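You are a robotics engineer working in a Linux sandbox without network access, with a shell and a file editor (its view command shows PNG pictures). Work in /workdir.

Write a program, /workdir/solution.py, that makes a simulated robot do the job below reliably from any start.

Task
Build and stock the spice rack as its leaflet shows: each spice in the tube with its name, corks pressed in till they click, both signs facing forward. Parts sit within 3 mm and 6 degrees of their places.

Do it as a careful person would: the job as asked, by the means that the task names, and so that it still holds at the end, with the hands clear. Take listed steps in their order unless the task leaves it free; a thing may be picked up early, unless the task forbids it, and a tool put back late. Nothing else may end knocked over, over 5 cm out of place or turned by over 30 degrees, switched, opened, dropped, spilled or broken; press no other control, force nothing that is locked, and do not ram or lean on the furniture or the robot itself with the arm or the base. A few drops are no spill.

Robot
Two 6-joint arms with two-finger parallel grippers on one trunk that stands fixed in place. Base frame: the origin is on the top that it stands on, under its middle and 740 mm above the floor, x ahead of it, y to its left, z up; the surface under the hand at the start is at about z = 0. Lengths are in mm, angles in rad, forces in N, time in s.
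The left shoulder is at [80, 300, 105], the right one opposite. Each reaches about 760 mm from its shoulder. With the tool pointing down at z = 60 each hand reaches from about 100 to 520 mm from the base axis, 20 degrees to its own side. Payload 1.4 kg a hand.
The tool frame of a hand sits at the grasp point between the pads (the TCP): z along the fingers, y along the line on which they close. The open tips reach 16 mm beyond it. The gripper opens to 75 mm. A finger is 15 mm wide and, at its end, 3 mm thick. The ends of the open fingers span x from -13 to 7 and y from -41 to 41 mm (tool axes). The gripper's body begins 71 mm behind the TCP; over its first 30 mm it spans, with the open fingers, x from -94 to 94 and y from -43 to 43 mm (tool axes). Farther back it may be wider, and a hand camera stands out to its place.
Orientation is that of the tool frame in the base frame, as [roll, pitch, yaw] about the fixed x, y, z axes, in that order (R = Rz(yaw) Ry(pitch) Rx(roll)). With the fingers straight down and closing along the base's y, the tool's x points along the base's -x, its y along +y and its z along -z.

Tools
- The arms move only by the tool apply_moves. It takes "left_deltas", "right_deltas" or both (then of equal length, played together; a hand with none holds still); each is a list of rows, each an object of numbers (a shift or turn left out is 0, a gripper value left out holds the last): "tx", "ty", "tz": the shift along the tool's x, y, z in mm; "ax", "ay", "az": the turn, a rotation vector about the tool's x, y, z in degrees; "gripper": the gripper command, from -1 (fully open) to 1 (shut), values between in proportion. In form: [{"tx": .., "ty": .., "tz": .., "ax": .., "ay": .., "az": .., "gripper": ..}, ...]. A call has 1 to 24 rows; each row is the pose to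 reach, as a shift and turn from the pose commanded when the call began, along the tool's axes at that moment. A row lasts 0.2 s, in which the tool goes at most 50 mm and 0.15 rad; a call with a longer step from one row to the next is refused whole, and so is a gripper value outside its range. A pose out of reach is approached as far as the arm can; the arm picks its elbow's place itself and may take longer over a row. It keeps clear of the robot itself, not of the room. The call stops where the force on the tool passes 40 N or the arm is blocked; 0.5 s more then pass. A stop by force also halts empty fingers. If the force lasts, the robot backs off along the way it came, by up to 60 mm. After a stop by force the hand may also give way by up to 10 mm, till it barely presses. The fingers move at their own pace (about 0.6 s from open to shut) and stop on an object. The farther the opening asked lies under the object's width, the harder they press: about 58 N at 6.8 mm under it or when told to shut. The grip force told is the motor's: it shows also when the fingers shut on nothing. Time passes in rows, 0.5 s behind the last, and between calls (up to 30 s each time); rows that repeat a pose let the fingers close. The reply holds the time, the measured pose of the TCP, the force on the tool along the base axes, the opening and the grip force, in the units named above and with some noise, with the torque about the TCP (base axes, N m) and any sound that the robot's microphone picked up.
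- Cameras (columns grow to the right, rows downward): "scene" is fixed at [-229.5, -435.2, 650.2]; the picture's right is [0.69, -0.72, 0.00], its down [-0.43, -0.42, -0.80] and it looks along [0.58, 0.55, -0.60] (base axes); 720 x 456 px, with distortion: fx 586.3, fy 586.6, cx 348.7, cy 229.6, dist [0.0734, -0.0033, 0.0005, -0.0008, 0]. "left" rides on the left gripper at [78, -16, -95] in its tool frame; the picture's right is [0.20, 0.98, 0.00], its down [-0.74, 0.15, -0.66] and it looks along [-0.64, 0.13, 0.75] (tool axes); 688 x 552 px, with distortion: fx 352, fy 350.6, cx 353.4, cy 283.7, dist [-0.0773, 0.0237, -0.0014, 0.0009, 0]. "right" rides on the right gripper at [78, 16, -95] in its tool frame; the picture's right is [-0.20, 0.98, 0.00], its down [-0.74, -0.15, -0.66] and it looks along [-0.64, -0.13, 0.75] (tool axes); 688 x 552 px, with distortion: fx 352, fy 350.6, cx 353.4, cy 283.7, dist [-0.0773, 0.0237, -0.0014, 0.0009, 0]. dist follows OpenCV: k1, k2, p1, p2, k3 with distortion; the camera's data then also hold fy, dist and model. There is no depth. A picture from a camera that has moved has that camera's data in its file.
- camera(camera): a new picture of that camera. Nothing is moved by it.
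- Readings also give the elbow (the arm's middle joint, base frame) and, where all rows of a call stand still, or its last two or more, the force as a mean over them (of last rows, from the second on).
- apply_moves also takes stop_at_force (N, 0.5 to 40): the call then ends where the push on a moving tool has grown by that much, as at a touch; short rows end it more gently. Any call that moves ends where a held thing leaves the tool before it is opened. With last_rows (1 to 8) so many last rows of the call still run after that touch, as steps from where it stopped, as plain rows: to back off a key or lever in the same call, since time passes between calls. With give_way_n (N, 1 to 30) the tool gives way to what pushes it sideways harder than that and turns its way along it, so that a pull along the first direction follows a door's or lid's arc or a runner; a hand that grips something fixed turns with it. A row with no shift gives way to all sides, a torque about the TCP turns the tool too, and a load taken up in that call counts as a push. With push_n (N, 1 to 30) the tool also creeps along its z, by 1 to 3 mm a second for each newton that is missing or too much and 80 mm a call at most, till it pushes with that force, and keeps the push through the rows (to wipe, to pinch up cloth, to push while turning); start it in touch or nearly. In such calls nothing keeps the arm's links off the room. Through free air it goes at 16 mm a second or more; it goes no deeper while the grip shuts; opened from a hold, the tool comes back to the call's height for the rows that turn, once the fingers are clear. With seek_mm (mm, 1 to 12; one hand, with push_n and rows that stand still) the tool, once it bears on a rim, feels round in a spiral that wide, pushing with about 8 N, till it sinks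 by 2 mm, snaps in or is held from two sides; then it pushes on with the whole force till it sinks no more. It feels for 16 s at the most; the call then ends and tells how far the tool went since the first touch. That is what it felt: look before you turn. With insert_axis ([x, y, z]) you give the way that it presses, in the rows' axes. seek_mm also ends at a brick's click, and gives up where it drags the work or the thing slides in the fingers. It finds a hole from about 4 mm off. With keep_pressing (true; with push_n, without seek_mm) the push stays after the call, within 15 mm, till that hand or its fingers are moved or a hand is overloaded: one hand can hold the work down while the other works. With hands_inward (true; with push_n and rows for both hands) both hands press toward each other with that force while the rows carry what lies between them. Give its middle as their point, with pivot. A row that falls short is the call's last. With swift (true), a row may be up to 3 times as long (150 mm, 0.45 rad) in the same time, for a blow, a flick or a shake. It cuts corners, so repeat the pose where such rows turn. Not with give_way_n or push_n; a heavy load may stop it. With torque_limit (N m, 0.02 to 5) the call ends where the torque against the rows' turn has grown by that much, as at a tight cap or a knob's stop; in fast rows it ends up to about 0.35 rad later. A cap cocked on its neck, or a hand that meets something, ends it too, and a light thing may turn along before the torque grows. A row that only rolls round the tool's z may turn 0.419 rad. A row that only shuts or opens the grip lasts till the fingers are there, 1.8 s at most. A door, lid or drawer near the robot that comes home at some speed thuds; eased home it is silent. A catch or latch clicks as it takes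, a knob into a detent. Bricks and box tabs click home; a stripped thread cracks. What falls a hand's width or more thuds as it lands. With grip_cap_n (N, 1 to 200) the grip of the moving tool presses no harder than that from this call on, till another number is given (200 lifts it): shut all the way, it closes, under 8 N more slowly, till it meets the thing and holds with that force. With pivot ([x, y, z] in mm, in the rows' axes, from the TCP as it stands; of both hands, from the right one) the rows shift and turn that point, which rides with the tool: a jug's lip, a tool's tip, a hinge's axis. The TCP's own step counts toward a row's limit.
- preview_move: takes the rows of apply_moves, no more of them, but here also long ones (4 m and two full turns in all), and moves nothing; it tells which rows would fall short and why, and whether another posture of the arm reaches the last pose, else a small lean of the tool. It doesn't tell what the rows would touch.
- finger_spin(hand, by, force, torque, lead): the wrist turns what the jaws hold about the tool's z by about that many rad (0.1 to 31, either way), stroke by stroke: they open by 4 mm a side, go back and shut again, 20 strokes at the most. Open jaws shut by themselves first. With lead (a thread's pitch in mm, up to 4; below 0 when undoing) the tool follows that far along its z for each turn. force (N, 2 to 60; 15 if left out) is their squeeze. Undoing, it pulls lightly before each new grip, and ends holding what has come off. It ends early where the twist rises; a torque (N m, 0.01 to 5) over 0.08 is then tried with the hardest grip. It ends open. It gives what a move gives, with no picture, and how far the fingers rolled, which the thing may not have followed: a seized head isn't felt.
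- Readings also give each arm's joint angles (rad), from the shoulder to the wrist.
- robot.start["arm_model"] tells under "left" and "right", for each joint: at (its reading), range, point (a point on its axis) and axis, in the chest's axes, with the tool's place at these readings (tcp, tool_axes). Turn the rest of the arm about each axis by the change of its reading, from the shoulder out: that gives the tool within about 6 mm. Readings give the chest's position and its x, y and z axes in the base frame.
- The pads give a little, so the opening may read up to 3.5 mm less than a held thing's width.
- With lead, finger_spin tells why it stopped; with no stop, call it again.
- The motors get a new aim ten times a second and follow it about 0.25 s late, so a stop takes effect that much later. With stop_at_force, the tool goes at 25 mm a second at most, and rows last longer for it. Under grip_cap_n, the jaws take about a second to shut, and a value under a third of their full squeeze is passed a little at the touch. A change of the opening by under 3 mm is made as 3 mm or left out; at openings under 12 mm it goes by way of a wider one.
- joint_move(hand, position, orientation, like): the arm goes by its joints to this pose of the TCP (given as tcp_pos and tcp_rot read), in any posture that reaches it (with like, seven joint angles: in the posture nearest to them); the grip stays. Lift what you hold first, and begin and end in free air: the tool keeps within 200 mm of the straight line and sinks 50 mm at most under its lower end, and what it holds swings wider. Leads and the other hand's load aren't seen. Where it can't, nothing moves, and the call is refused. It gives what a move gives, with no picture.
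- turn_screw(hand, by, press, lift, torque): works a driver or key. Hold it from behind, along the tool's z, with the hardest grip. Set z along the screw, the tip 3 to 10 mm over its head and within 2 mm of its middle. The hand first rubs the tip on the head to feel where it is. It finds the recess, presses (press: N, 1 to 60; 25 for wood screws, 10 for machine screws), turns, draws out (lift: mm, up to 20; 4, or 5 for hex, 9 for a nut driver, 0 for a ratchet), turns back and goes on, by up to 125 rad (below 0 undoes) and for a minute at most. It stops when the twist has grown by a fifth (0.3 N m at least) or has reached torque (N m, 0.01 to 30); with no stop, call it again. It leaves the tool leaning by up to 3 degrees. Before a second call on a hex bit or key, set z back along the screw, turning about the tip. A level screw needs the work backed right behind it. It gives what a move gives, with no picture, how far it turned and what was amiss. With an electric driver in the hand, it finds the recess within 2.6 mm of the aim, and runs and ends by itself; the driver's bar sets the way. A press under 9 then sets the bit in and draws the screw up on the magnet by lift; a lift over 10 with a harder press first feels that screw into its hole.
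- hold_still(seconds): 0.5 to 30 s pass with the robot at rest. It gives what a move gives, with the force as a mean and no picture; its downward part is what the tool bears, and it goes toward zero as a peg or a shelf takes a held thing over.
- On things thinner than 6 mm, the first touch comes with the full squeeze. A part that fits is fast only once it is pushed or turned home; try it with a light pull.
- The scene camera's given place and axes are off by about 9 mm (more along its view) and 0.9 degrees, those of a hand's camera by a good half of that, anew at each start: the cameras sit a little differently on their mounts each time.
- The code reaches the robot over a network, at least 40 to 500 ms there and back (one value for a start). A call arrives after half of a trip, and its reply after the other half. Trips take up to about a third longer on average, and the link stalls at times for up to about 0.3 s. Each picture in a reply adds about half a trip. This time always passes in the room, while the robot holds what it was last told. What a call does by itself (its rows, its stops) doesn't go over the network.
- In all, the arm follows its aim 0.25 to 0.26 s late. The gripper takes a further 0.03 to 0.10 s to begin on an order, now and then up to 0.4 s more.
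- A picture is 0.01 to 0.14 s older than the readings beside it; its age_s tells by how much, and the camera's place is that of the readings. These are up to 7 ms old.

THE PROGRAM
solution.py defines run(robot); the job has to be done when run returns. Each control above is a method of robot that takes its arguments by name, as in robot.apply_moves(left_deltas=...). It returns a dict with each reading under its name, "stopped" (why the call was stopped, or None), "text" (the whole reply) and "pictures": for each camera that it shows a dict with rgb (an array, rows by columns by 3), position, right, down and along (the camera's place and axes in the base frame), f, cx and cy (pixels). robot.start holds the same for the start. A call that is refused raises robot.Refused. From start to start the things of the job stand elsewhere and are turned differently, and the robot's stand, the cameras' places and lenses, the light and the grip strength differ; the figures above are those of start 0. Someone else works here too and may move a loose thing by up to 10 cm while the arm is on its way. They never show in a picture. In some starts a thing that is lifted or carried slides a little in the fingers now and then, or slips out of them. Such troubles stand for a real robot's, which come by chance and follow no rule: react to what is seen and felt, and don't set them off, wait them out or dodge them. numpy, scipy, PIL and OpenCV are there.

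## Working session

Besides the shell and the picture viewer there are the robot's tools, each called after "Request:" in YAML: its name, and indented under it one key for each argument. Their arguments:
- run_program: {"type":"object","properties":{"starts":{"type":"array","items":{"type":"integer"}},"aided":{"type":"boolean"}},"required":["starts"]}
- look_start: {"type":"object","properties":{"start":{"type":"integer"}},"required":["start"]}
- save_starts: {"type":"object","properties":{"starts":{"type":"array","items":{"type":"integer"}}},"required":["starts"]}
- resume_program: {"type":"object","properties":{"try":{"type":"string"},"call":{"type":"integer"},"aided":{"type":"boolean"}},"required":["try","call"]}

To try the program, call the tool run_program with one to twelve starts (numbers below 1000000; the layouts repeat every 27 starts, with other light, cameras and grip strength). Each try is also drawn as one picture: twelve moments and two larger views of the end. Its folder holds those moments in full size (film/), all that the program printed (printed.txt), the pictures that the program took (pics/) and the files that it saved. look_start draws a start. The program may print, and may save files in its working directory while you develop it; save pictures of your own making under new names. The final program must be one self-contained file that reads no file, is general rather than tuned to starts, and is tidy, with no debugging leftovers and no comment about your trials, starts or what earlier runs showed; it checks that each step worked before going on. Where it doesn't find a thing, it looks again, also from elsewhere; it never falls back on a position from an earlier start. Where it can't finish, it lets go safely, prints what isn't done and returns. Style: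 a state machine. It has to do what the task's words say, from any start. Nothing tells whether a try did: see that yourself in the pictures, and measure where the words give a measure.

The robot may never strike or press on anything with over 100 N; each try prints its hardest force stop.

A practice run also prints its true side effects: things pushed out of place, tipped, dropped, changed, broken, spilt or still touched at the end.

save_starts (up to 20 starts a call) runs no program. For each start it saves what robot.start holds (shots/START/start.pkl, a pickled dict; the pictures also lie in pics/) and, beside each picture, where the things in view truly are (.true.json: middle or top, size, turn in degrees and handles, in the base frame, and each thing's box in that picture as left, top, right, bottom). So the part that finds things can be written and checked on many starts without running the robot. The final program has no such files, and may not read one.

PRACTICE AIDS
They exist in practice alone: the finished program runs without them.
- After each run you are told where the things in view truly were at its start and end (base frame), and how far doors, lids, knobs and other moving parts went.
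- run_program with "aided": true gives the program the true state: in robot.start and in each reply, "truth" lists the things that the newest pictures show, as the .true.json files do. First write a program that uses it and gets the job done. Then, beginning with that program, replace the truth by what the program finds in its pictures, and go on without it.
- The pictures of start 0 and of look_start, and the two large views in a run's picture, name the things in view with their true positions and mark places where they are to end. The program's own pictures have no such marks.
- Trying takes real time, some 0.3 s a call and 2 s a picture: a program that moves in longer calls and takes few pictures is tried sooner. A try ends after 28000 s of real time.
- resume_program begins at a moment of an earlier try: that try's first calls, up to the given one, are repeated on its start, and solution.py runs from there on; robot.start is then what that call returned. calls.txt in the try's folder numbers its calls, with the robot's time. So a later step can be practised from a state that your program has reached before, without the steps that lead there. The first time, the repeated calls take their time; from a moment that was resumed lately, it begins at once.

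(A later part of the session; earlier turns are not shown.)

```bash
cd /workdir; cat lib/80_plan.py
```

```text
# ---------------------------------------------------------------------------------------------
# Planning
# ---------------------------------------------------------------------------------------------

ROOMY = 25.0
LINK_RADIUS = 38.0
HOVER = 7.0
CRUISE = 150.0
RELEASE_PLAY = 6.0
LOOSE_GAP = 14.0
AWKWARD = 9.0
PARKING_SWING = 50.0
JOINT_LEVER = np.array([450, 400, 400, 300, 300, 150])


@functools.cache
def fixtures():
    """The feet of the arms and the post between them."""
    feet = [Thing("arm foot", Shape([cylinder(90, 0, 150), box(72, 200, 0, 20)]), pose(None, shoulder(hand) * [1, 1, 0]))
            for hand in SIDE]
    return (*feet, Thing("post", Shape([cylinder(124, 0, 55), cylinder(80, 0, 400)]), pose(None, -12 * X)))


def parking(hand):
    return inverse(hand, polar_pose(hand, PARKING_SWING * SIDE[hand], 220, 260, 35))


@functools.cache
def other_arm(hand):
    """The room that the other arm takes up while it is parked."""
    frame = pose(rot_z(-PARKING_SWING * SIDE[hand] * DEG), shoulder(hand) * [1, -1, 0])
    return Thing("parked arm", Shape([box(530, 140, 150, 560, 65)]), frame)


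def clearance(points, things, limit=ROOMY):
    """How near the points come to the things, up to a limit."""
    low, high = points.min(0), points.max(0)
    for thing in things:
        middle = thing.middle()
        if math.dist(middle, np.minimum(np.maximum(middle, low), high)) < thing.shape.radius + limit:
            limit = min(limit, thing.shape.distance((points - thing.T[:3, 3]) @ thing.T[:3, :3]).min())
    return limit


class Posture:
    """Where an arm's hand, its links and its load are at given joint angles."""

    def __init__(self, arm, q, gap, load=None):
        self.q = q
        self.T = arm.calibration.tool(q)
        self.hand = apply(self.T, hand_cloud(arm.hand, round(gap)))
        self.points = self.hand if load is None else np.vstack([self.hand, apply(self.T, load)])
        self.lowest = self.points[:, 2].min()
        self.berth = berth(arm.hand, q, gap, load)
        self.neighbour = other_arm(arm.hand)
        frames = links(arm.hand, q + arm.calibration.offsets)
        start, elbow, wrist = (frame[:3, 3] + arm.calibration.shift for frame in frames[1:4])
        motor = apply(frames[4], [[0, 0, 0], [-30, 0, 0], [-58, 0, 0]]) + arm.calibration.shift
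        self.bones = np.vstack([np.linspace(start, elbow, 9)[4:], np.linspace(elbow, wrist, 9), motor])

    def clearance(self, things):
        """How near they come to the things and to the table, which the fingertips may nearly touch."""
        things = (*things, self.neighbour)
        tips = self.lowest + 8 * (self.lowest > -3)
        table = min(tips, self.hand[2 * len(FINGER_PIECES[0]):, 2].min(), self.bones[:, 2].min() - LINK_RADIUS)
        return min(clearance(self.points, things), clearance(self.bones, things, ROOMY + LINK_RADIUS) - LINK_RADIUS, table)

    def near_body(self):
        body = (*fixtures(), self.neighbour)
        return clearance(self.points, body, 40) < 40 or clearance(self.bones, body, 70) < 70


def elbow_room(q):
    """How far the joints are from their ends, and the elbow from being stretched."""
    return min(joint_room(q), q[2] - 0.45)


def count_near(q, others):
    return sum(np.abs(q - other).max() < 5 * DEG for other in others)


def stroke_cost(arm, A, B, gap, things):
    """How awkward it is for the hand to go straight from one pose to another; without bound if it can't."""
    ends = []
    for P in (A, B):
        q = inverse(arm.hand, P)
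        q = None if q is None or elbow_room(q) < -4 * DEG else arm.calibration.angles(P)
        if q is None or elbow_room(q) < 1.5 * DEG or count_near(q, arm.barred):
            return math.inf
        ends.append(q)
    clear, near = ROOMY, math.inf
    for q in np.linspace(*ends, 2 + int(norm(B[:3, 3] - A[:3, 3]) / 25)):
        posture = Posture(arm, q, gap)
        clear, near = min(clear, posture.clearance(things)), min(near, posture.berth)
        if clear < 1.5 or near < -4:
            return math.inf
    return (3 * math.exp(-min(map(elbow_room, ends)) / (3 * DEG)) + 2 * max(0.0, 1.0 - ends[0][2])
            + 0.3 * np.abs(ends[0][4:]).sum() + 8 * math.exp(-clear / 5) + 12 * math.exp(-near / 9)
            + 5 * sum(count_near(q, arm.shunned) for q in ends))


@dataclass
class Hold:
    """An arm with a grip on a part at a pose.

    The part comes and goes by rise, leaning by lean at the top; the empty hand comes and goes by way of back.
    nudge and cant put the part a little off the pose, in its own frame, while it is feeling for its seat.
    """
    arm: Arm
    grip: Grip
    T: np.ndarray
    rise: float
    lean: float = 0.0
    back: np.ndarray = None
    cost: float = math.inf
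    nudge: tuple = (0.0, 0.0, 0.0)
    cant: float = 0.0

    def tool(self, height=0.0):
        """The tool's pose while the part is so high over its place."""
        R = rot_x(self.lean * max(height, 0) / self.rise) @ rot_y(self.cant)
        return shifted(self.T @ pose(R, self.nudge), height * Z) @ self.grip.tool

    def part_pose(self):
        """Where the held part is now."""
        return self.arm.T @ inv(self.grip.tool)

    def height(self):
        """How high the held part is over its place."""
        return self.part_pose()[2, 3] - self.T[2, 3]

    def foot(self):
        """The foot of the held part, in tool axes."""
        return inv(self.grip.tool)[:3, 3]

    def outside(self):
        return shifted(self.tool(), self.back)

    def best_cant(self, most):
        """The greatest cant up to so much, either way, that the arm has room for."""
        def merit(cant):
            ends = [self.arm.calibration.angles(replace(self, cant=cant).tool(height)) for height in (5, self.rise)]
            return -math.inf if any(q is None for q in ends) else abs(cant) + min(*map(elbow_room, ends), 3 * DEG)

        return max(most * np.array([1, -1, 0.6, -0.6, 0.3, -0.3]), key=merit)

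    def allowed(self, other_parked):
        """Whether the robot agrees to those of its poses that lie near its own body."""
        poses = (self.tool(), self.tool(self.rise), self.outside())
        postures = [Posture(self.arm, self.arm.angles(T), self.grip.opening) for T in poses]
        return all(self.arm.can_reach(p.q, other_parked) for p in postures if p.berth < 50 or p.near_body())

    def rate(self, opening, things):
        """Chooses the empty hand's way and sets the cost."""
        tool = self.tool()
        lift = stroke_cost(self.arm, tool, self.tool(self.rise), self.grip.width, things) + abs(self.lean) / (4 * DEG)
        for n, way in enumerate(self.grip.exits):
            back = tool[:3, :3] @ way
            if self.cost > lift + 0.5 * n and back[2] > -5:
                cost = max(lift, stroke_cost(self.arm, tool, shifted(tool, back), opening, things)) + 0.2 * n
                if cost < self.cost:
                    self.cost, self.back = cost, back


class Site:
    """A pose at which a part is taken or, given a rise, left. It knows the best hold for each arm and grip."""

    def __init__(self, part, T, things, rise=None):
        self.T, self.things = T, things
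        self.placing = rise is not None
        self.rise = rise if self.placing else self.way_out(part.shape)
        self.poses, self.leans = part.kind.alike(T), part.kind.leans
        self.holds = {}

    def way_out(self, shape):
        """How far a part has to be lifted to be free of what is around it."""
        heights = range(20, 130, 6)
        return next((h for h in heights if clearance(apply(self.T, shape.cloud) + h * Z, self.things) > 6), heights[0])

    def usable(self, pairs):
        return pairs

    def hold(self, arm, grip):
        if (arm, grip) not in self.holds:
            holds = [Hold(arm, grip, T, self.rise, lean) for T in self.poses for lean in self.leans]
            for hold in holds:
                hold.rate(grip.width + 2 * RELEASE_PLAY if self.placing else grip.opening, self.things)
            self.holds[arm, grip] = min(holds, key=lambda hold: hold.cost)
        return self.holds[arm, grip]


class InHand:
    """Stands in for the site of a part that is held already."""

    def __init__(self, hold):
        self.held = replace(hold, cost=0.0)

    def usable(self, pairs):
        """The present arm and grip, if they belong with these."""
        arm, grip = self.held.arm, self.held.grip
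        belongs = any(other is arm and alike.tool[:3, 1] @ grip.tool[:3, 1] > 0.5 for other, alike in pairs)
        return [(arm, grip)] if belongs else []

    def hold(self, *_):
        return self.held


@dataclass
class Leg:
    """One trip of a part in one grip. A part that is only slid along the table goes through the poses of a way."""
    pick: Hold
    place: Hold
    cost: float
    way: list = None


def best_leg(start, end, pairs):
    """The best of the arms and grips to go from one site to another, or None."""
    best = None
    for arm, grip in sorted(start.usable(pairs), key=lambda pair: pair[1].cost):
        bound = best.cost if best else math.inf
        cost = grip.cost
        for site in (start, end):
            if cost < bound:
                cost += site.hold(arm, grip).cost
        if cost < bound:
            best = Leg(start.hold(arm, grip), end.hold(arm, grip), cost)
    return best


def stations(part, things, away_from=()):
    """Free sites on the table where a part can be put down; first those with room, and away from some points."""
    rng = np.random.default_rng(0)
    rests = part.kind.rests or (STANDING,)
    found = []
    for x, y in grid(range(140, 420, 28), range(-380, 620, 28)):
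        T = pose(rot_z(rng.uniform(0, 2 * math.pi)), (x, y, 0)) @ rests[rng.integers(len(rests))]
        luck = rng.uniform(0, 25)
        if 170 < min(math.dist((x, y), shoulder(hand)[:2]) for hand in SIDE) < 420:
            room = clearance(apply(T, part.shape.cloud), things, 60)
            apart = min([250] + [math.dist((x, y), point[:2]) for point in away_from])
            if room > 14:
                found.append((room + luck + 0.4 * apart, T))
    return [Site(part, T, things, 20) for _, T in sorted(found, key=lambda f: -f[0])[:90]]


def grip_families(arms, kind):
    """Sets of arms and grips that can follow one another. A part that can't stand alone stays between the fingers."""
    if kind.rests:
        return [list(itertools.product(arms, kind.grips))]
    return [[(arm, grip) for grip in kind.grips if side * grip.tool[1, 1] > 0] for arm in arms for side in (-1, 1)]


def regrip_way(old, new, things):
    """Joint angles that take loosened fingers from one hold on a standing sign to another; or None."""
    way = []
    for share in np.linspace(0, 1, 13)[1:]:
        tool = between(old.grip.tool, new.grip.tool, share)
        while palm_clearance(old.grip.shape, tool) < 8:
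            tool = tool @ pose(None, -2 * Z)
        T = old.T @ tool
        if old.grip.shape.distance(apply(tool, 8 * Z)) > 0 or stroke_cost(old.arm, T, T, LOOSE_GAP, things) == math.inf:
            return None
        way.append(old.arm.angles(T))
    return way


def trip_cost(legs):
    return sum(leg.cost for leg in legs) + sum(2 if stands_upright(leg.pick.T) else 5 for leg in legs[1:])


def plan_trip(arms, part, start, end, things):
    """The legs that take a part from one site to another, by way of the table if need be; or None."""
    direct = best_leg(start, end, list(itertools.product(arms, part.kind.grips)))
    if direct and direct.cost < AWKWARD:
        return [direct]

    def joined(*legs):
        fine = all(legs) and (part.kind.rests or all(regrip_way(a.place, b.pick, things) for a, b in zip(legs, legs[1:])))
        return [list(legs)] if fine else []

    trips = joined(direct)
    spots = stations(part, things)
    for pairs in grip_families(arms, part.kind):
        firsts, lasts = ([pair for pair in site.usable(pairs) if site.hold(*pair).cost < math.inf] for site in (start, end))
        reached, leading = [], []
        for n, station in enumerate(spots if firsts and lasts else ()):
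            first, last = best_leg(start, station, firsts), best_leg(station, end, lasts)
            reached += [(first, station)] if first else []
            leading += [(last, station)] if last else []
            trips += joined(first, last)
            if trips and n >= max(10, 8 * min(map(trip_cost, trips)) - 70):
                break
        for (first, one), (last, other) in itertools.product(reached[:6], leading[:6]) if not trips else ():
            trips += joined(first, best_leg(one, other, pairs), last)
    return min(trips, key=trip_cost, default=None)


def plan_aside(arms, part, start, things, away_from):
    """The one leg that puts a part down somewhere on the table, as a list; or None."""
    pairs = [pair for pair in start.usable(list(itertools.product(arms, part.kind.grips))) if start.hold(*pair).cost < math.inf]
    legs = (best_leg(start, station, pairs) for station in stations(part, things, away_from))
    legs = list(itertools.islice(filter(None, legs), 4))
    return [min(legs, key=lambda leg: leg.cost + 3 * (not stands_upright(leg.place.T)))] if legs else None


def turning_ways(T, things):
    """The free ways, as lists of poses, on which the base can slide a little and then turn till it faces forward."""
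    needed = (-math.pi / 2 - math.atan2(T[1, 0], T[0, 0])) % (2 * math.pi)
    angles = [angle for angle in (needed, needed - 2 * math.pi) if abs(angle) < 200 * DEG]
    for shift, angle in itertools.product(sorted(grid(range(-90, 91, 10), range(-60, 61, 15), [0]), key=norm), angles):
        way = [shifted(T, shift / 2)] + [shifted(T, shift) @ pose(rot_z(a)) for a in np.linspace(0, angle, 25)]
        if all(clearance(apply(P, BASE.cloud), things) > 8 for P in way):
            yield [T, *way]


def plan_turn(arms, base, start, things):
    """The one leg that turns the base to face forward, or about half way there, as a list; or None."""
    legs = []
    for whole, share in itertools.product(itertools.islice(turning_ways(base.T, things), 4), (1, 0.62, 0.5)):
        way = whole[:round(share * len(whole))]
        pairs = [(arm, grip) for arm, grip in itertools.product(arms, base.kind.grips)
                 if all(stroke_cost(arm, A @ grip.tool, B @ grip.tool, grip.width, things) < AWKWARD
                        for A, B in zip(way, way[1:]))]
        if leg := best_leg(start, Site(base, way[-1], things, 20), pairs):
            legs.append([replace(leg, cost=leg.cost + 12 * (1 - share), way=way)])
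    return min(legs, key=trip_cost, default=None)


def raised(arm, q):
    """Joint angles at which the hand is higher than at q, nearer to its arm and leaning more."""
    T = arm.calibration.tool(q)
    out = rot_z(q[0]) @ X
    for step in grid([25, 60, 110, 170], [-60, 0, 22, 45, 100], [0, 14, 35]):
        yield arm.calibration.angles(drawn_back(T, out, *step))
    for back in (15, 35, 60, 100):
        yield arm.calibration.angles(T @ pose(None, -back * Z))


def scattered(arm, q):
    """Joint angles at which the hand is anywhere near where it is at q, but no lower."""
    T, rng = arm.calibration.tool(q), np.random.default_rng(len(arm.shunned))
    for reach in np.linspace(8, 120, 60):
        shift, turning = reach * rng.uniform((-1, -1, 0), 1), reach / 300 * rng.uniform(-1, 1, 3)
        yield arm.calibration.angles(pose(turn(turning) @ T[:3, :3], T[:3, 3] + shift))


def overhead(arm, a, b):
    """Joint angles high over the table on the way from a to b."""
    for share, out, height, tilt in grid([0, 0.5, 1], [220, 300], [220, 300], [30, 55]):
        q = (a + share * (b - a)) / DEG
        yield arm.calibration.angles(polar_pose(arm.hand, q[0], out, height, tilt, q[5]))


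def route(arm, goal, things, load=None):
    """Joint angles to go through, ending at the goal; or None. The way is as high and as roomy as can be had."""
    ends = [Posture(arm, q, arm.gap, load) for q in (arm.q, goal)]
    tight = [end.clearance(things) for end in ends]

    def free(q, room, floor, slope):
        """Near its ends, the way may be as tight as they are."""
        posture = Posture(arm, q, arm.gap, load)
        near = 30
        for end, end_room in zip(ends, tight):
            away = posture.T[:3, 3] - end.T[:3, 3]
            room = min(room, end_room - 2 + 0.15 * norm(away))
            floor = min(floor, end.lowest - 4 + slope * norm(away[:2]))
            near = min(near, end.berth - 2 + 0.15 * norm(away))
        return posture.lowest >= floor and posture.berth >= near and posture.clearance(things) >= room

    def length(a, b):
        return np.abs(b - a) @ JOINT_LEVER

    def open_between(a, b, *needs):
        n = math.ceil(length(a, b) / 25)
        return all(free(a + (b - a) * k / n, *needs) for k in sorted(range(1, n), key=lambda k: k % 4))

    vias = [*raised(arm, arm.q), *raised(arm, goal), *overhead(arm, arm.q, goal)]
    for needs in ((20, CRUISE, 1.5), (9, CRUISE, 1.5), (20, 115, 0.4), (20, 0, 0), (9, 0, 0), (4, 0, 0)):
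        if needs[0] < 9:
            vias += [*scattered(arm, arm.q), *scattered(arm, goal)]
        nodes = [arm.q, goal] + [q for q in vias if q is not None and elbow_room(q) > 2 * DEG and free(q, *needs)]
        queue, done = [(0.0, 0.0, [0])], set()
        for _ in range(500):
            while queue and queue[0][2][-1] in done:
                heapq.heappop(queue)
            if not queue:
                break
            _, cost, way = heapq.heappop(queue)
            here = nodes[way[-1]]
            if len(way) > 1 and not open_between(nodes[way[-2]], here, *needs):
                continue
            if way[-1] == 1:
                return [nodes[n] for n in way[1:]]
            done.add(way[-1])
            for n, there in enumerate(nodes):
                so_far = cost + length(here, there) + 60
                heapq.heappush(queue, (so_far + 1.3 * length(there, goal) + 60 * (n != 1), so_far, way + [n]))
    return None


@functools.cache
def lookouts(hand):
    """Joint angles from which an arm can look down on the table."""
    tried = np.random.default_rng(0).uniform((-105, 150, 170, 0, -110, -35), (105, 540, 330, 70, 110, 35), (2000, 6))
    found = (inverse(hand, polar_pose(hand, *numbers)) for numbers in tried)
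    return [q for q in found if q is not None and elbow_room(q) > 5 * DEG]


def view_worth(picture, points, things=()):
    """How well a picture shows each point, from 0 to 1."""
    near = np.clip(1.8 - norm(points - picture.T[:3, 3]) / 330, 0, 1)
    central = np.clip(3 - 2.7 * np.abs(picture.project(points) / picture.centre - 1).max(-1), 0.3, 1)
    return in_sight(picture, points, things) * near * central


def choose_lookouts(arms, points, weights, things, count, load=None):
    """Arms and joint angles from which the weighted points are best seen, in a handy order."""
    options = [(arm, q) for arm in arms for q in lookouts(arm.hand)]
    worth = np.array([view_worth(arm.view(q), points) for arm, q in options])
    checked, chosen = set(), []
    while len(chosen) < count and (gain := worth @ weights).max() > 0:
        n = gain.argmax()
        arm, q = options[n]
        if n in checked:
            chosen.append((arm, q))
            weights = weights * (1 - 0.5 * worth[n])
            worth[n] = 0
        else:
            checked.add(n)
            posture = Posture(arm, q, arm.gap, load)
            free = posture.lowest > CRUISE and posture.berth > 50 and posture.clearance(things) >= ROOMY
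            worth[n] = view_worth(arm.view(q), points, things) if free else 0
    return sorted(chosen, key=lambda option: (option[0].hand, option[1][0]))
```

```bash
cd /workdir; cat lib/60_parts.py lib/40_vision.py
```

```text
# ---------------------------------------------------------------------------------------------
# The parts of the job
# ---------------------------------------------------------------------------------------------

STANDING = np.eye(4)


@dataclass(eq=False)
class Grip:
    """A way to hold a part: the tool's pose in the part's frame. With a skew, the pads aren't square to the part yet."""
    shape: Shape
    tool: np.ndarray
    width: float
    opening: float
    cost: float
    give: float = 4.5
    exit_angles: tuple = (0, 30, -30, 60, -60, 85, -85)
    skew: np.ndarray = None

    def fits(self, gap):
        """Whether the shut fingers stand as far apart as they would on the part."""
        return self.holds(gap) and self.width - self.give < gap < self.width + 2.5

    def holds(self, gap):
        """Whether there is anything between the shut fingers."""
        return gap > min(self.width / 3, 4)

    def as_taken(self, tool):
        """The grip that comes of shutting at this pose: the pads centre the part and square it up."""
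        x, _, z, _, tilt, _ = untwist(inv(self.tool) @ tool)
        square = self.tool if self.skew is None else inv(self.skew) @ self.tool
        return replace(self, tool=square @ twist([x, 0, z, 0, tilt, 0]), skew=None)

    def exits(self):
        """The straight moves that take the fingers off the part, in tool axes."""
        found = []
        for way in (rot_y(angle * DEG) @ -Z for angle in self.exit_angles):
            for distance in range(40, 125, 5):
                tool = self.tool @ pose(None, distance * way)
                if palm_clearance(self.shape, tool) < 8:
                    break
                if self.shape.distance(apply(tool, np.vstack(FINGER_PIECES[:2]))).min() > 10:
                    found.append(distance * way)
                    break
        return found


def make_grip(shape, point, heading, tilt, width, cost, floor=-math.inf, play=9.0, depth=14.0):
    """A grip on a point that lies so deep between the fingers, which reach no lower than floor."""
    R = rot_z(heading * DEG) @ rot_y(math.pi - tilt * DEG)
    T = pose(R, point - R @ [-2, 0, 16 - depth])
    T[2, 3] += max(0.0, floor - apply(T, FINGER_PIECES[0])[:, 2].min())
    return Grip(shape, T, width, min(OPEN, width + 2 * play), cost)


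def leaning_grips(shape, point, heading, tilts, best_tilt, width, **options):
    return [make_grip(shape, point, heading, tilt, width, abs(tilt - best_tilt) / 25, **options) for tilt in tilts]


def fallen(shape):
    """The pose of a thing that has fallen over about its y."""
    return pose(rot_y(90 * DEG), (-shape.height / 2, 0, shape.solids[0].half[0]))


def fallen_grips(shape, height, width):
    """Grips on a fallen thing at so far from its foot. Those that lean towards its top can stand it up again."""
    rest = fallen(shape)
    grips = (make_grip(shape, apply(rest, height * Z), heading, tilt * side, width, 2.5 + abs(tilt - 28) / 25, 0, depth=8)
             for (heading, side), tilt in itertools.product(((0, -1), (180, 1)), range(0, 43, 7)))
    return [replace(grip, tool=inv(rest) @ grip.tool) for grip in grips]


def palm_clearance(shape, tool):
    """How near the palm comes to a part between the fingers."""
    return shape.distance(apply(tool, PALM_SECTION)).min()


def header_grips():
    """Grips by the faces, from above or from a side, each with the fingers as far in as the palm allows."""
    grips = []
    for heading, tilt, off in itertools.product((0, 180), range(-60, 101, 10), (0, 15, 30)):
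        places = ((side * off, 0, z) for z in range(95, 165, 5) for side in (1, -1))
        tried = (make_grip(HEADER, p, heading, tilt, 3, off / 15 + abs(tilt) / 40, play=11) for p in places)
        grips += itertools.islice((grip for grip in tried if palm_clearance(HEADER, grip.tool) > 10), 1)
    return grips


@dataclass(eq=False)
class Kind:
    """How a sort of part is handled."""
    shape: Shape
    grips: list
    turns: int                      # in how many turns about its z it looks alike
    entry: float = 0.0              # how far over its seat it meets the rim
    pushes: tuple = ()              # the forces that are tried to seat it
    drop: float = 0.0               # how far over its seat it is let go
    recession: float = 0.0          # how much farther off its rounded or ragged top makes it look
    squeeze: float = 200.0          # the most that it bears
    rests: tuple = (STANDING,)      # the poses in which it can stay on the table
    reversible: bool = False        # whether its two ends are alike
    leans: tuple = (0.0,)           # how it may lean on its way into a slot or out of one
    cant: float = 0.0               # by how much one corner is lowered to find a slot
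    sweep: float = 0.0              # how far that corner is moved to find the slot's end
    doubt: float = 4.0              # how far over its seat it may seem to be when it is home
    play: float = 2.8               # how far off its seat it may look once it has been let go
    likeness: float = 0.4           # the least share of its edges that a close look has to show
    tint_play: float = 0.35         # how far off its tint may look

    def alike(self, T):
        poses = [T @ pose(rot_z(2 * math.pi * k / self.turns)) for k in range(self.turns)]
        if self.reversible and abs(T[2, 2]) < 0.7:
            poses += [P @ pose(rot_x(math.pi), self.shape.height * Z) for P in poses]
        return poses


def rolling_kind(shape, grips, height, **options):
    """The kind of a round part, which is taken so far from its foot if it has fallen over."""
    return Kind(shape, grips + fallen_grips(shape, height, grips[0].width), 24, rests=(STANDING, fallen(shape)), **options)


def stick_kind(shape, recession):
    floor = shape.height - 20
    grips = leaning_grips(shape, (floor + 12) * Z, 0, range(0, 71, 7), 20, 12, floor=floor, play=11)
    return rolling_kind(shape, grips, floor + 9, entry=101, drop=105 - floor, recession=recession, reversible=True)


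def cork_grips():
    """Grips on the cap. To get at a cork by the arm's own foot, some take it farther out, leaning back or sideways too."""
    grips = {tilt: make_grip(CORK, (4.5 * (tilt < -10), 0, 19), 0, tilt, 30, abs(tilt - 14) / 25, 11.5, depth=7)
             for tilt in range(-42, 50, 7)}
    skews = [pose(rot_x(angle * DEG), 19 * (Z - rot_x(angle * DEG) @ Z)) for angle in (-11, 11)]
    return [*grips.values(), *(replace(grips[tilt], tool=skew @ grips[tilt].tool, cost=3.5, skew=skew)
                               for tilt in (-21, -35) for skew in skews)]


def rail_grips():
    """Grips across the rail, best at its middle."""
    return [make_grip(RAIL, (x, 0, 6), 0, tilt, 48, abs(tilt - 5) / 25 + abs(x) / 13, 2, play=11, depth=7)
            for x in (0, -22, 22, -44, 44) for tilt in range(-42, 43, 7)]


def base_grips():
    """Grips on a wall between two sockets, with a finger in each."""
    grips = (make_grip(BASE, (x, side * (tilt / 6 - 2.5), 15), 90 * side, tilt, 33, abs(tilt) / 10, 12.5, play=7, depth=2)
             for x, side, tilt in itertools.product((-26, 26), (-1, 1), (-8, 0, 8)))
    return [replace(grip, give=11, exit_angles=(0,)) for grip in grips]


BASE_KIND = Kind(BASE, base_grips(), 1, likeness=0.55)
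UPRIGHT_KIND = Kind(UPRIGHT, leaning_grips(UPRIGHT, 48 * Z, 90, range(0, 50, 7), 20, 12, floor=20, play=10)
                    + fallen_grips(UPRIGHT, 49, 46), 2, 11, (12,), rests=(STANDING, fallen(UPRIGHT)), reversible=True)
RAIL_KIND = Kind(RAIL, rail_grips(), 2, 12, (12,), likeness=0.6)
TUBE_KIND = rolling_kind(TUBE, leaning_grips(TUBE, 91 * Z, 0, range(-42, 71, 7), 20, 28, floor=77), 90,
                         entry=72, pushes=(5,), tint_play=0.62)
CORK_KIND = rolling_kind(CORK, cork_grips(), 18, entry=10.5, pushes=(12, 20, 26, 32), tint_play=0.2)
BARK_KIND, PODS_KIND, STALK_KIND = stick_kind(BARK, 0.3), stick_kind(PODS, 1.1), stick_kind(STALK, 2.1)
PRICE_KIND = Kind(PRICE, leaning_grips(PRICE, (0, -5, 31), 90, range(40, 61, 5), 50, 60, floor=18), 1, 12, (3,),
                  squeeze=10, rests=(), cant=6 * DEG, sweep=2)
HEADER_KIND = Kind(HEADER, header_grips(), 1, 12, (4,), rests=(), leans=(0.0, 5 * DEG, -5 * DEG),
                   cant=6 * DEG, sweep=5, doubt=6, play=4.5)


@dataclass(eq=False)
class Thing:
    name: str
    shape: Shape
    T: np.ndarray = None
    last_pose: np.ndarray = None
    last_place: np.ndarray = None

    def middle(self):
        return apply(self.T, self.shape.middle)

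    def holds(self, T):
        """Whether a thing at that pose has its foot in this one."""
        return self.T is not None and self.shape.distance(apply(inv(self.T), T[:3, 3])) < 0

    def lose(self):
        self.last_place, self.last_pose, self.T = self.middle(), self.T, None


class Part(Thing):
    """A part of the kit. Its seat is given in the frame of the base, and its host is the part that it goes into.

    It is handled once the fingers have been at it, put in once they have seated it, and fitted once they have let go.
    """

    def __init__(self, name, kind, step, tint, seat=ORIGIN, host=None):
        super().__init__(name, kind.shape)
        self.kind, self.step, self.tint, self.host = kind, step, np.array(tint), host
        self.seat = pose(None, seat)
        self.handled = self.put_in = self.fitted = False

    def expects(self, sighting):
        """How much a sighting gains or loses by how likely it is that the lost part is there, and lies that way."""
        if self.last_place is None:
            return 0.0
        fell = not stands_upright(sighting.T) and not self.handled
        return np.interp(norm((sighting.middle - self.last_place)[:2]), (120, 300), (0.08, -0.08)) - 0.1 * fell


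class Stand(Thing):
    """A block in which parts wait. It has places for them by their steps."""

    def __init__(self, name, shape, places):
        super().__init__(name, shape)
        self.places = places


def kit():
    """The parts, with their steps in the leaflet and their tints."""
    base = Part("rack base", BASE_KIND, 1, (-0.54, -0.94))
    uprights = [Part(f"{side} upright", UPRIGHT_KIND, 2, (-0.50, -1.01), (x, 0, 11), base)
                for side, x in (("left", -MORTISE_X), ("right", MORTISE_X))]
    rail = Part("top rail", RAIL_KIND, 3, (-0.39, -0.76), (0, 0, 70), base)
    bands = {"red": (-0.64, -1.01), "blue": (0.08, 0.28), "green": (0.08, -0.47)}
    tubes = [Part(f"{colour} tube", TUBE_KIND, 4, tint, (x, 0, 10), rail) for (colour, tint), x in zip(bands.items(), SOCKET_X)]
    sticks = (("cinnamon", BARK_KIND, (-0.51, -0.97)), ("vanilla", PODS_KIND, (-0.29, -0.69)),
              ("lemongrass", STALK_KIND, (-0.11, -0.76)))
    spices = [Part(name, kind, 5, tint, tube.seat[:3, 3] + 4 * Z, tube) for (name, kind, tint), tube in zip(sticks, tubes)]
    corks = [Part(f"cork of the {tube.name}", CORK_KIND, 6, (-0.31, -0.76), tube.seat[:3, 3] + 94.5 * Z, tube) for tube in tubes]
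    signs = [Part("price sign", PRICE_KIND, 7, (-0.28, -0.90), (0, -SLOT_Y, 10), base),
             Part("header sign", HEADER_KIND, 7.5, (-0.17, -0.42), (0, SLOT_Y, 10), base)]
    return [base, *uprights, rail, *tubes, *spices, *corks, *signs]


def stands():
    return [Stand("card stand", CARD_STAND, {2: [(-28, -5, 6), (28, -5, 6)], 7: [(0, -72, 5)], 7.5: [(0, 69, 5)]}),
            Stand("filling stand", FILLING_STAND, {step: [(x, y, 5) for y in (-90, 0, 90)] for step, x in ((4, -30), (5, 31))})]

# ---------------------------------------------------------------------------------------------
# Pictures and edge fitting
# ---------------------------------------------------------------------------------------------

ORIENTATIONS = 8


def told_pose(data):
    u, _, v = np.linalg.svd(np.c_[data["right"], data["down"], data["along"]])
    return pose(u @ v, data["position"])


def sample(image, uv):
    uv = np.asarray(uv, np.float32)
    flat = uv.reshape(-1, 2)
    padded = np.resize(np.r_[flat, np.zeros((1, 2), np.float32)], (len(flat) // 512 + 1, 512, 2))
    out = cv2.remap(image, padded, None, cv2.INTER_LINEAR, borderMode=cv2.BORDER_REPLICATE)
    return out.reshape((-1,) + image.shape[2:])[:len(flat)].reshape(uv.shape[:-1] + image.shape[2:])


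def edge_maps(image, contrast):
    """For each orientation, how clear an edge runs through each pixel, from 0 to 1."""
    gx, gy = (cv2.Sobel(image, -1, *d, scale=1 / 8) for d in ((1, 0), (0, 1)))
    xx, xy, yy = (cv2.transform(a * b, np.ones((1, 3))) for a, b in ((gx, gx), (gx, gy), (gy, gy)))
    level = contrast * (cv2.transform(image, np.full((1, 3), 1 / 3)) + 30)
    angles = np.arange(ORIENTATIONS) * math.pi / ORIENTATIONS
    across = [np.sqrt(np.abs(float(s * s) * xx - float(2 * s * c) * xy + float(c * c) * yy))
              for s, c in zip(np.sin(angles), np.cos(angles))]
    e = np.stack([np.maximum(across[k] - 1.5 * across[k - ORIENTATIONS // 2], 0) / level for k in range(ORIENTATIONS)]) ** 2
    return e / (1 + e)


class Picture:
    """A picture from a hand camera, with the joint angles and the opening that it was taken at."""

    def __init__(self, data, calibration, gap):
        self.rgb = np.ascontiguousarray(data["rgb"], np.uint8)
        self.focal = np.array([data["f"], data.get("fy", data["f"])], float)
        self.centre = np.array([data["cx"], data["cy"]], float)
        self.dist = np.array(data.get("dist", np.zeros(5)), float)
        self.calibration = calibration
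        self.hand = calibration.hand
        self.gap = gap
        self.q = inverse(self.hand, told_pose(data) @ inv(calibration.told_mount))
        self.T = calibration.camera(self.q)
        self.clear = None

    @functools.lru_cache(7)
    def smooth(self):
        return cv2.GaussianBlur(self.rgb.astype(np.float32), (0, 0), 0.8)

    def pixels(self, c):
        """The pixels of points given in the camera's frame."""
        n = np.clip(c[..., :2] / np.maximum(c[..., 2:], 1.0), -3, 3)
        x, y = n[..., 0], n[..., 1]
        k1, k2, p1, p2, k3 = self.dist
        r2 = x * x + y * y
        gain = 1 + r2 * (k1 + r2 * (k2 + r2 * k3))
        bent = np.stack([x * gain + 2 * p1 * x * y + p2 * (r2 + 2 * x * x),
                         y * gain + 2 * p2 * x * y + p1 * (r2 + 2 * y * y)], -1)
        return np.where(c[..., 2:] > 1.0, bent * self.focal + self.centre, -1e3)

    def project(self, points):
        return self.pixels((points - self.T[:3, 3]) @ self.T[:3, :3])

    def rays(self, uv):
        K = np.array([[self.focal[0], 0, self.centre[0]], [0, self.focal[1], self.centre[1]], [0, 0, 1]])
        return cv2.undistortPoints(np.asarray(uv, float)[:, None], K, self.dist)[:, 0]

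    def index(self, uv):
        h, w = self.rgb.shape[:2]
        return np.clip(uv[..., 1] + 0.5, 0, h - 1).astype(int), np.clip(uv[..., 0] + 0.5, 0, w - 1).astype(int)

    def clear_mask(self):
        """Where the picture isn't covered by the hand that took it."""
        if self.clear is None:
            covered = np.zeros(self.rgb.shape[:2], np.uint8)
            for piece in fingers(self.gap) + list(PALM_PIECES):
                uv = self.pixels(apply(inv(self.calibration.mount), piece))
                cv2.fillConvexPoly(covered, cv2.convexHull(np.rint(uv[uv[:, 0] != -1e3]).astype(np.int32)), 1)
            covered[[0, -1]] = covered[:, [0, -1]] = 1
            self.clear = cv2.dilate(covered, np.ones((9, 9), np.uint8)) == 0
        return self.clear

    def shows(self, uv):
        return self.clear_mask()[self.index(uv)]

    def before_hand(self, points, uv):
        """Which of the points, with their pixels, lie between the camera and the hand."""
        inside = ((uv > 5) & (uv < np.array(self.rgb.shape[1::-1]) - 6)).all(-1)
        return inside & (apply(self.calibration.mount @ inv(self.T), points)[..., 0] > 8)

    @functools.lru_cache(14)
    def edge_strength(self, slack):
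        """For each orientation, how clear an edge runs within so many pixels, from 0 to 255."""
        disc = cv2.getStructuringElement(cv2.MORPH_ELLIPSE, (2 * slack + 1, 2 * slack + 1))
        return np.stack([cv2.GaussianBlur(cv2.dilate((255 * e).astype(np.uint8), disc), (0, 0), 0.3 + slack / 2)
                         for e in edge_maps(self.smooth(), 0.03)])

    def edge_score(self, c, along, slack):
        """How clear the edges are at samples that are given in the camera's frame."""
        uv = self.pixels(c)
        d = along[..., :2] * c[..., 2:] - c[..., :2] * along[..., 2:]
        k = np.rint(np.arctan2(d[..., 1], d[..., 0]) * ORIENTATIONS / math.pi).astype(int) % ORIENTATIONS
        return self.edge_strength(slack)[(k, *self.index(uv))] / 255.0, uv

    def nearest_edges(self, uv, normal, reach):
        """For each pixel: the offset along its normal of the best edge near it, and that edge's weight."""
        d = np.arange(-reach - 1.5, reach + 1.6, 0.5)
        sideways = np.array([-1.5, 0, 1.5])[:, None, None, None] * (normal[:, ::-1] * [1, -1])[:, None]
        profile = sample(self.smooth(), uv[:, None] + d[:, None] * normal[:, None] + sideways).mean(0)
        slope = norm(profile[:, 4:] - profile[:, :-4]) / (0.04 * (profile[:, 2:-2].mean(2) + 30))
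        left, mid, right = slope[:, :-2], slope[:, 1:-1], slope[:, 2:]
        d = d[3:-3]
        merit = np.where((mid >= left) & (mid > right), mid / (mid + 4), 0) * np.exp(-(d / reach) ** 2)
        best = np.arange(len(uv)), merit.argmax(1)
        bend = np.minimum(left[best] - 2 * mid[best] + right[best], -1e-6)
        offset = d[best[1]] + np.clip(0.25 * (left[best] - right[best]) / bend, -0.25, 0.25)
        return offset, np.where(merit[best] > 0, mid[best] ** 2 / (mid[best] ** 2 + 1), 0)


@dataclass
class Fit:
    x: np.ndarray
    support: float
    count: int
    information: np.ndarray


def edge_terms(picture, edges, to_camera, x, reach):
    """The misses of edge samples in pixels, their weights and their slopes with respect to x."""
    T = to_camera(x)
    uv = picture.pixels(apply(T, edges[:, :3]))
    tangent = unit(picture.pixels(apply(T, edges[:, :3] + 0.1 * edges[:, 3:6])) - uv)
    normal = tangent[:, ::-1] * [1, -1]
    slopes = [((picture.pixels(apply(to_camera(x + 1e-4 * e), edges[:, :3])) - uv) * normal).sum(1) / 1e-4
              for e in np.eye(len(x))]
    return *picture.nearest_edges(uv, normal, reach), np.array(slopes).T


def fit_edges(views, x, reaches=(4, 3, 2, 2), mean=0.0):
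    """Fits x, in units of its prior's spread, to views given as (picture, edges, x -> pose in the camera)."""
    views = [view for view in views if len(view[1])]
    if not views:
        return Fit(x, 0.0, 0, np.eye(len(x)))
    for reach in reaches:
        miss, weight, J = map(np.concatenate, zip(*(edge_terms(*view, x, reach) for view in views)))
        step = np.zeros(len(x))
        for _ in range(6):
            w = 0.5 * weight / (1 + ((miss - J @ step) / (0.35 * reach)) ** 2) ** 2
            H = (J.T * w) @ J + np.eye(len(x))
            step = np.linalg.solve(H, J.T @ (w * miss) - (x - mean))
        x = x + step
    return Fit(x, float(np.mean(weight * np.exp(-((miss - J @ step) / 1.2) ** 2))), len(miss), H)


def search_edges(views, size, slacks, tries=600):
    """A random search for the x of fit_edges, which narrows round by round."""
    rng = np.random.default_rng(size)
    views = [view for view in views if len(view[1])]
    mean, cov, best = np.zeros(size), 1.5 * np.eye(size), np.zeros(size)
    for slack in slacks:
        xs = np.vstack([best, rng.multivariate_normal(mean, cov, tries)])
        score = -0.3 * (xs ** 2).sum(1)
        for picture, edges, to_camera in views:
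            few = edges[::len(edges) // 120 + 1]
            Ts = np.array([to_camera(x) for x in xs])
            R = Ts[:, :3, :3].transpose(0, 2, 1)
            score += picture.edge_score(few[:, :3] @ R + Ts[:, None, :3, 3], few[:, 3:6] @ R, slack)[0].sum(1)
        elite = xs[np.argsort(-score)[:tries // 25]]
        best, mean, cov = elite[0], elite.mean(0), 1.5 * np.cov(elite.T) + 0.03 * cov
    return best


def in_sight(picture, points, others):
    """Which points the picture shows, with neither the hand nor one of the other things in the way."""
    eye, uv = picture.T[:3, 3], picture.project(points)
    seen = picture.shows(uv) | picture.before_hand(points, uv)
    for other in others:
        if seen.any():
            into = inv(other.T)
            seen &= ~other.shape.hides(apply(into, eye), apply(into, points))
    return seen


def visible_edges(picture, shape, T, others):
    edges = shape.outline(apply(inv(T), picture.T[:3, 3]))
    return edges[in_sight(picture, apply(T, edges[:, :3]), others)]


def locate(pictures, shape, T, spread, others, slacks=(), frame=None):
    """Refines a pose, whose six spreads apply in its own frame or in the given one. Returns it with its fit."""
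    frame = T if frame is None else frame
    rest = inv(frame) @ T

    def at(x):
        return frame @ twist(x * spread) @ rest

    def views(x):
        return [(p, visible_edges(p, shape, at(x), others), lambda x, into=inv(p.T): into @ at(x)) for p in pictures]

    x = search_edges(views(np.zeros(6)), 6, slacks, 300) if slacks else np.zeros(6)
    fit = fit_edges(views(fit_edges(views(x), x, (5, 3)).x), x, (4, 3, 2, 2))
    return at(fit.x), fit


def locate_widely(picture, shape, T, spreads, others, frame, slacks=(6, 3)):
    """Like locate, with ever wider spreads (in mm and degrees). A wider one has to fit clearly better to win."""
    best = None
    for spread in spreads:
        found = locate([picture], shape, T, np.multiply(spread, [1, 1, 1, DEG, DEG, DEG]), others, slacks, frame)
        if best is None or found[1].support * min(found[1].count / (best[1].count + 1), 1) > best[1].support + 0.1:
            best = found
        if best[1].support > 0.75:
            break
        slacks = (slacks[0] + 4, *slacks)
    return best
```

```bash
cd /workdir; cat tools/hb5.py; cat src/wrap.py; cat tools/ed.py; ls runs | grep 032
```

```text
from dev import *
import lib_all
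for run in sys.argv[1:]:
    tr=trace(run);pics=[(s,n) for s,p,n in tr if s=='INSPECT'][:3]
    if not pics: continue
    arms,B=run_state(run,pics[0][1]);B.fix_rack();o=run
    for s,n in pics:
        p=run_pic(run,n,arms);B.locate_rack(p,np.mean([x.middle() for x in B.parts[1:]],0))
        for part in B.parts[-1:]:
            T,fit=B.locate_sign(p,part,part.T);o+=' | %.2f %3d %4.1f %4.1f'%(fit.support,fit.count,*apply(inv(part.T)@T,part.shape.middle)[:2])
            G,f2=B.locate_sign(p,part,part.T@pose(rot_y(25*DEG),(10,0,20)));o+=' (%.2f)'%f2.support
        b=[t for t in p.truth if t['name']=='rack base'];h=[t for t in p.truth if t['name']=='header sign']
    if b and h: o+='  true %.1f'%(abs(apply(inv(true_pose(b[0])),np.array(h[0]['centre']))[1])-35)
    print(o,flush=True)


# ======================= dev wrapper =======================
import re, pickle, time, os, traceback, sys, resource
np.set_printoptions(precision=1,suppress=True,linewidth=200)
LOGF=open('trace.txt','w');TRUTH={};NC=[0];ST={'t':0,'n':0};t00=time.time()
def L(*a): print(*[np.round(x,2) if isinstance(x,(float,np.floating)) else x for x in a],file=LOGF,flush=True)
def err(T,G): return np.r_[T[:3,3]-G[:3,3],np.degrees(turn_vector(T[:3,:3]@G[:3,:3].T))]
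class Rec:
    def __init__(s,r): s.r=r; s.start=r.start; s.Refused=r.Refused
    def __getattr__(s,n):
        def f(**k):
            NC[0]+=1
            try: o=getattr(s.r,n)(**k)
            except s.Refused as e: L('   REFUSED',n,e);raise
            if 't' in o: ST['t']=o['t']
            if o.get('stopped'): L('   STOPPED',NC[0],o['stopped'])
            if o.get('heard'): L('   heard',NC[0],o['heard'],sys._getframe(3).f_locals.get('force',''))
            if 'short by' in o.get('text','') and (n!='preview_move' or 'no clear' in o['text']): L('   short',n,NC[0],re.search('.{0,60}short by.{0,60}',o['text'])[0])
            if n=='camera':
                ST['n']+=1;ST['truth']=o.get('truth')
                pickle.dump({k:v for k,v in o['pictures'][k['camera']].items() if k!='rgb'}|{'truth':o.get('truth')},open('pd/%03d.pkl'%NC[0],'wb'))
            return o
        return f
_locate=locate;_widely=locate_widely;QUIET=[False];SHOT=[0]
def locate(pictures,shape,T,spread,others,slacks=(),frame=None):
    R,f=_locate(pictures,shape,T,spread,others,slacks,frame);f.spread=spread
    if sys._getframe(1).f_code.co_name not in('locate_widely','<genexpr>'): mark(pictures,shape,R,f,others,sys._getframe(1))
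    return R,f
def locate_widely(picture,shape,T,spreads,others,frame,slacks=(6,3)):
    R,f=_widely(picture,shape,T,spreads,others,frame,slacks);mark([picture],shape,R,f,others,sys._getframe(1));return R,f
def mark(pictures,shape,R,f,others,fr):
    if QUIET[0]: return
    who=fr.f_code.co_name
    L('    %-12s sup %.2f n %3d'%(who+(':'+fr.f_locals['part'].name if who=='judge' else ''),f.support,f.count),f.x*f.spread*[1,1,1,57.3,57.3,57.3],'w%g'%f.spread[0])
    for p in pictures[-1:]:
        if not hasattr(p,'marks'): p.marks=[]
        p.marks.append(p.project(apply(R,visible_edges(p,shape,R,others)[:,:3])))
_picture=Arm.picture
def flush_marks(arm):
    p=arm.last_picture
    if p is not None and hasattr(p,'marks'):
        im=p.rgb[...,::-1].copy()
        for uv,c in zip(p.marks,itertools.cycle([(0,255,0),(255,0,255),(0,255,255),(255,255,0)])):
            for u,v in uv: cv2.circle(im,(int(u*16),int(v*16)),10,c,-1,cv2.LINE_AA,4)
        cv2.imwrite('mk/%03d.jpg'%p.call,im[::-1,::-1]);del p.marks
def picture(arm):
    flush_marks(arm);p=_picture(arm);p.call=NC[0]
    pickle.dump((arm.hand,arm.gap),open('pd/%03d.gap'%NC[0],'wb'))
    if not QUIET[0]: L('   pic',NC[0])
    return p
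Arm.picture=picture
class Abort(BaseException): pass
LIMIT=[10,1100]
def wrap_state(name):
    f=getattr(Job,name)
    def g(self):
        if ST.get('tr',0)>LIMIT[0] or NC[0]>LIMIT[1] or os.path.exists('/workdir/STOP'): raise Abort('dev limit')
        QUIET[0]=name in('survey','search','wake')
        if name not in('choose','insert','withdraw','press'): L(name.upper(),'#%d t%d r%d'%(NC[0],ST['t'],time.time()-t00),getattr(self.wanted if name=='search' else self.part,'name',''),
           *([self.part.T[:3,3]] if name=='reach' else [self.pecks] if name=='aim' else []))
        if name=='choose':
            pickle.dump(([(a.calibration.__dict__,a.q,a.aim,a.bias) for a in self.arms],[(t.T,getattr(t,'fitted',0),t.last_place) for t in self.bench.parts+self.bench.stands],[(t.shape.solids[0].centre,t.shape.solids[0].half,t.T) for t in self.bench.scenery[3:]]),open('pd/%03d.state'%NC[0],'wb'))
        try: return f(self)
        except (Trouble,self.arm.robot.Refused) as e: L('  TROUBLE',e);ST['tr']=ST.get('tr',0)+1;raise
        except Exception as e: L('  TROUBLE BUG',traceback.format_exc());raise Abort(traceback.format_exc()[-400:])
    setattr(Job,name,g)
for s in State:
    if s is not State.DONE: wrap_state(s.name.lower())
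def after(cls,name,say):
    f=getattr(cls,name)
    def g(self,*a,**k):
        r=f(self,*a,**k);say(self,r,*a,**k);return r
    setattr(cls,name,g)
def rel(j): return err(j.hold.part_pose(),j.hold.T)
after(Job,'sink',lambda j,r,h,*a:L('   sink',h,r,rel(j),np.array(j.hold.nudge)[:2]))
after(Bench,'tube_sway',lambda b,r,*a:L('   sway',r))
after(Bench,'locate_sign',lambda b,r,p,s,T:(L('   lean',sys._getframe(2).f_code.co_name[:3],round(-apply(inv(T)@r[0],85*Z)[1],1)),mark([p],s.shape,*r,b.things(s),sys._getframe(2))))
after(Job,'press',lambda j,r:L('   pressed',rel(j)))
after(Arm,'open_to',lambda a,r,g:sys._getframe(2).f_code.co_name=='balance' and L('   balanced',rel(sys._getframe(2).f_locals['self'])))
after(Arm,'shut',lambda a,r,s:L('   gap',a.gap))
after(Bench,'assign',lambda b,r,ps,ss:ps and L('   sightings',ps[0].name,' '.join('%d@%d,%d,%d(%d,%d)'%(100*s.support,*s.T[:3,3],*(100*s.tint)) for s in ss)))
after(Job,'plan',lambda j,r,p,*a,**k:L('   plan',p.name,'NONE' if not r else '|'.join('%s%d(%.1f,%.1f)'%(l.pick.arm.hand[0],math.degrees(math.acos(-l.place.tool()[2,2])),l.pick.cost,l.place.cost) for l in r),'cpu%d'%time.process_time()))
_follow=Arm.follow
def follow(arm,way,pace=.8):
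    _follow(arm,way,pace)
    e=np.degrees(arm.q-arm.aim)
    if np.abs(e).max()>1.5: L('   follow lag',e)
Arm.follow=follow
NAMES={'rack base':'rack base','rack upright':'upright','top rail':'rail','red-labelled tube':'red tube','blue-labelled tube':'blue tube','green-labelled tube':'green tube','long cinnamon bark':'cinnamon','vanilla pod bundle':'vanilla','lemongrass stalk':'lemongrass','cork stopper':'cork','header sign':'header sign','price sign':'price sign'}
def run(robot):
    for d in('pd','mk'): os.makedirs(d,exist_ok=True)
    robot=Rec(robot);job=Job(robot)
    if "HOOK" in globals():
        try: HOOK(job)
        except SystemExit: return
    try: job.run()
    except Abort as e: print('ABORT',e)
    for a in job.arms: flush_marks(a)
    L('END t%d r%d cpu%d mem%d calls%d'%(ST['t'],time.time()-t00,time.process_time(),resource.getrusage(0).ru_maxrss/1024,NC[0]))
def sub(f,a,b,n=1):
    f=f if '/' in f else __import__('glob').glob(f'/workdir/lib/{f}*.py')[0]
    s=open(f).read(); assert s.count(a)>=1,(f,a); open(f,'w').write(s.replace(a,b,n))
def cut(f,a,b,new):
    """replace from the start of a up to (not including) b"""
    f=f if '/' in f else __import__('glob').glob(f'/workdir/lib/{f}*.py')[0]
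    s=open(f).read(); i=s.index(a); j=s.index(b,i+1) if b else len(s); open(f,'w').write(s[:i]+new+s[j:])
032_start162
032_start163
032_start165
032_start168
032_start171
032_start175
032_start176
032_start179
032_start183
032_start185
032_start187
```

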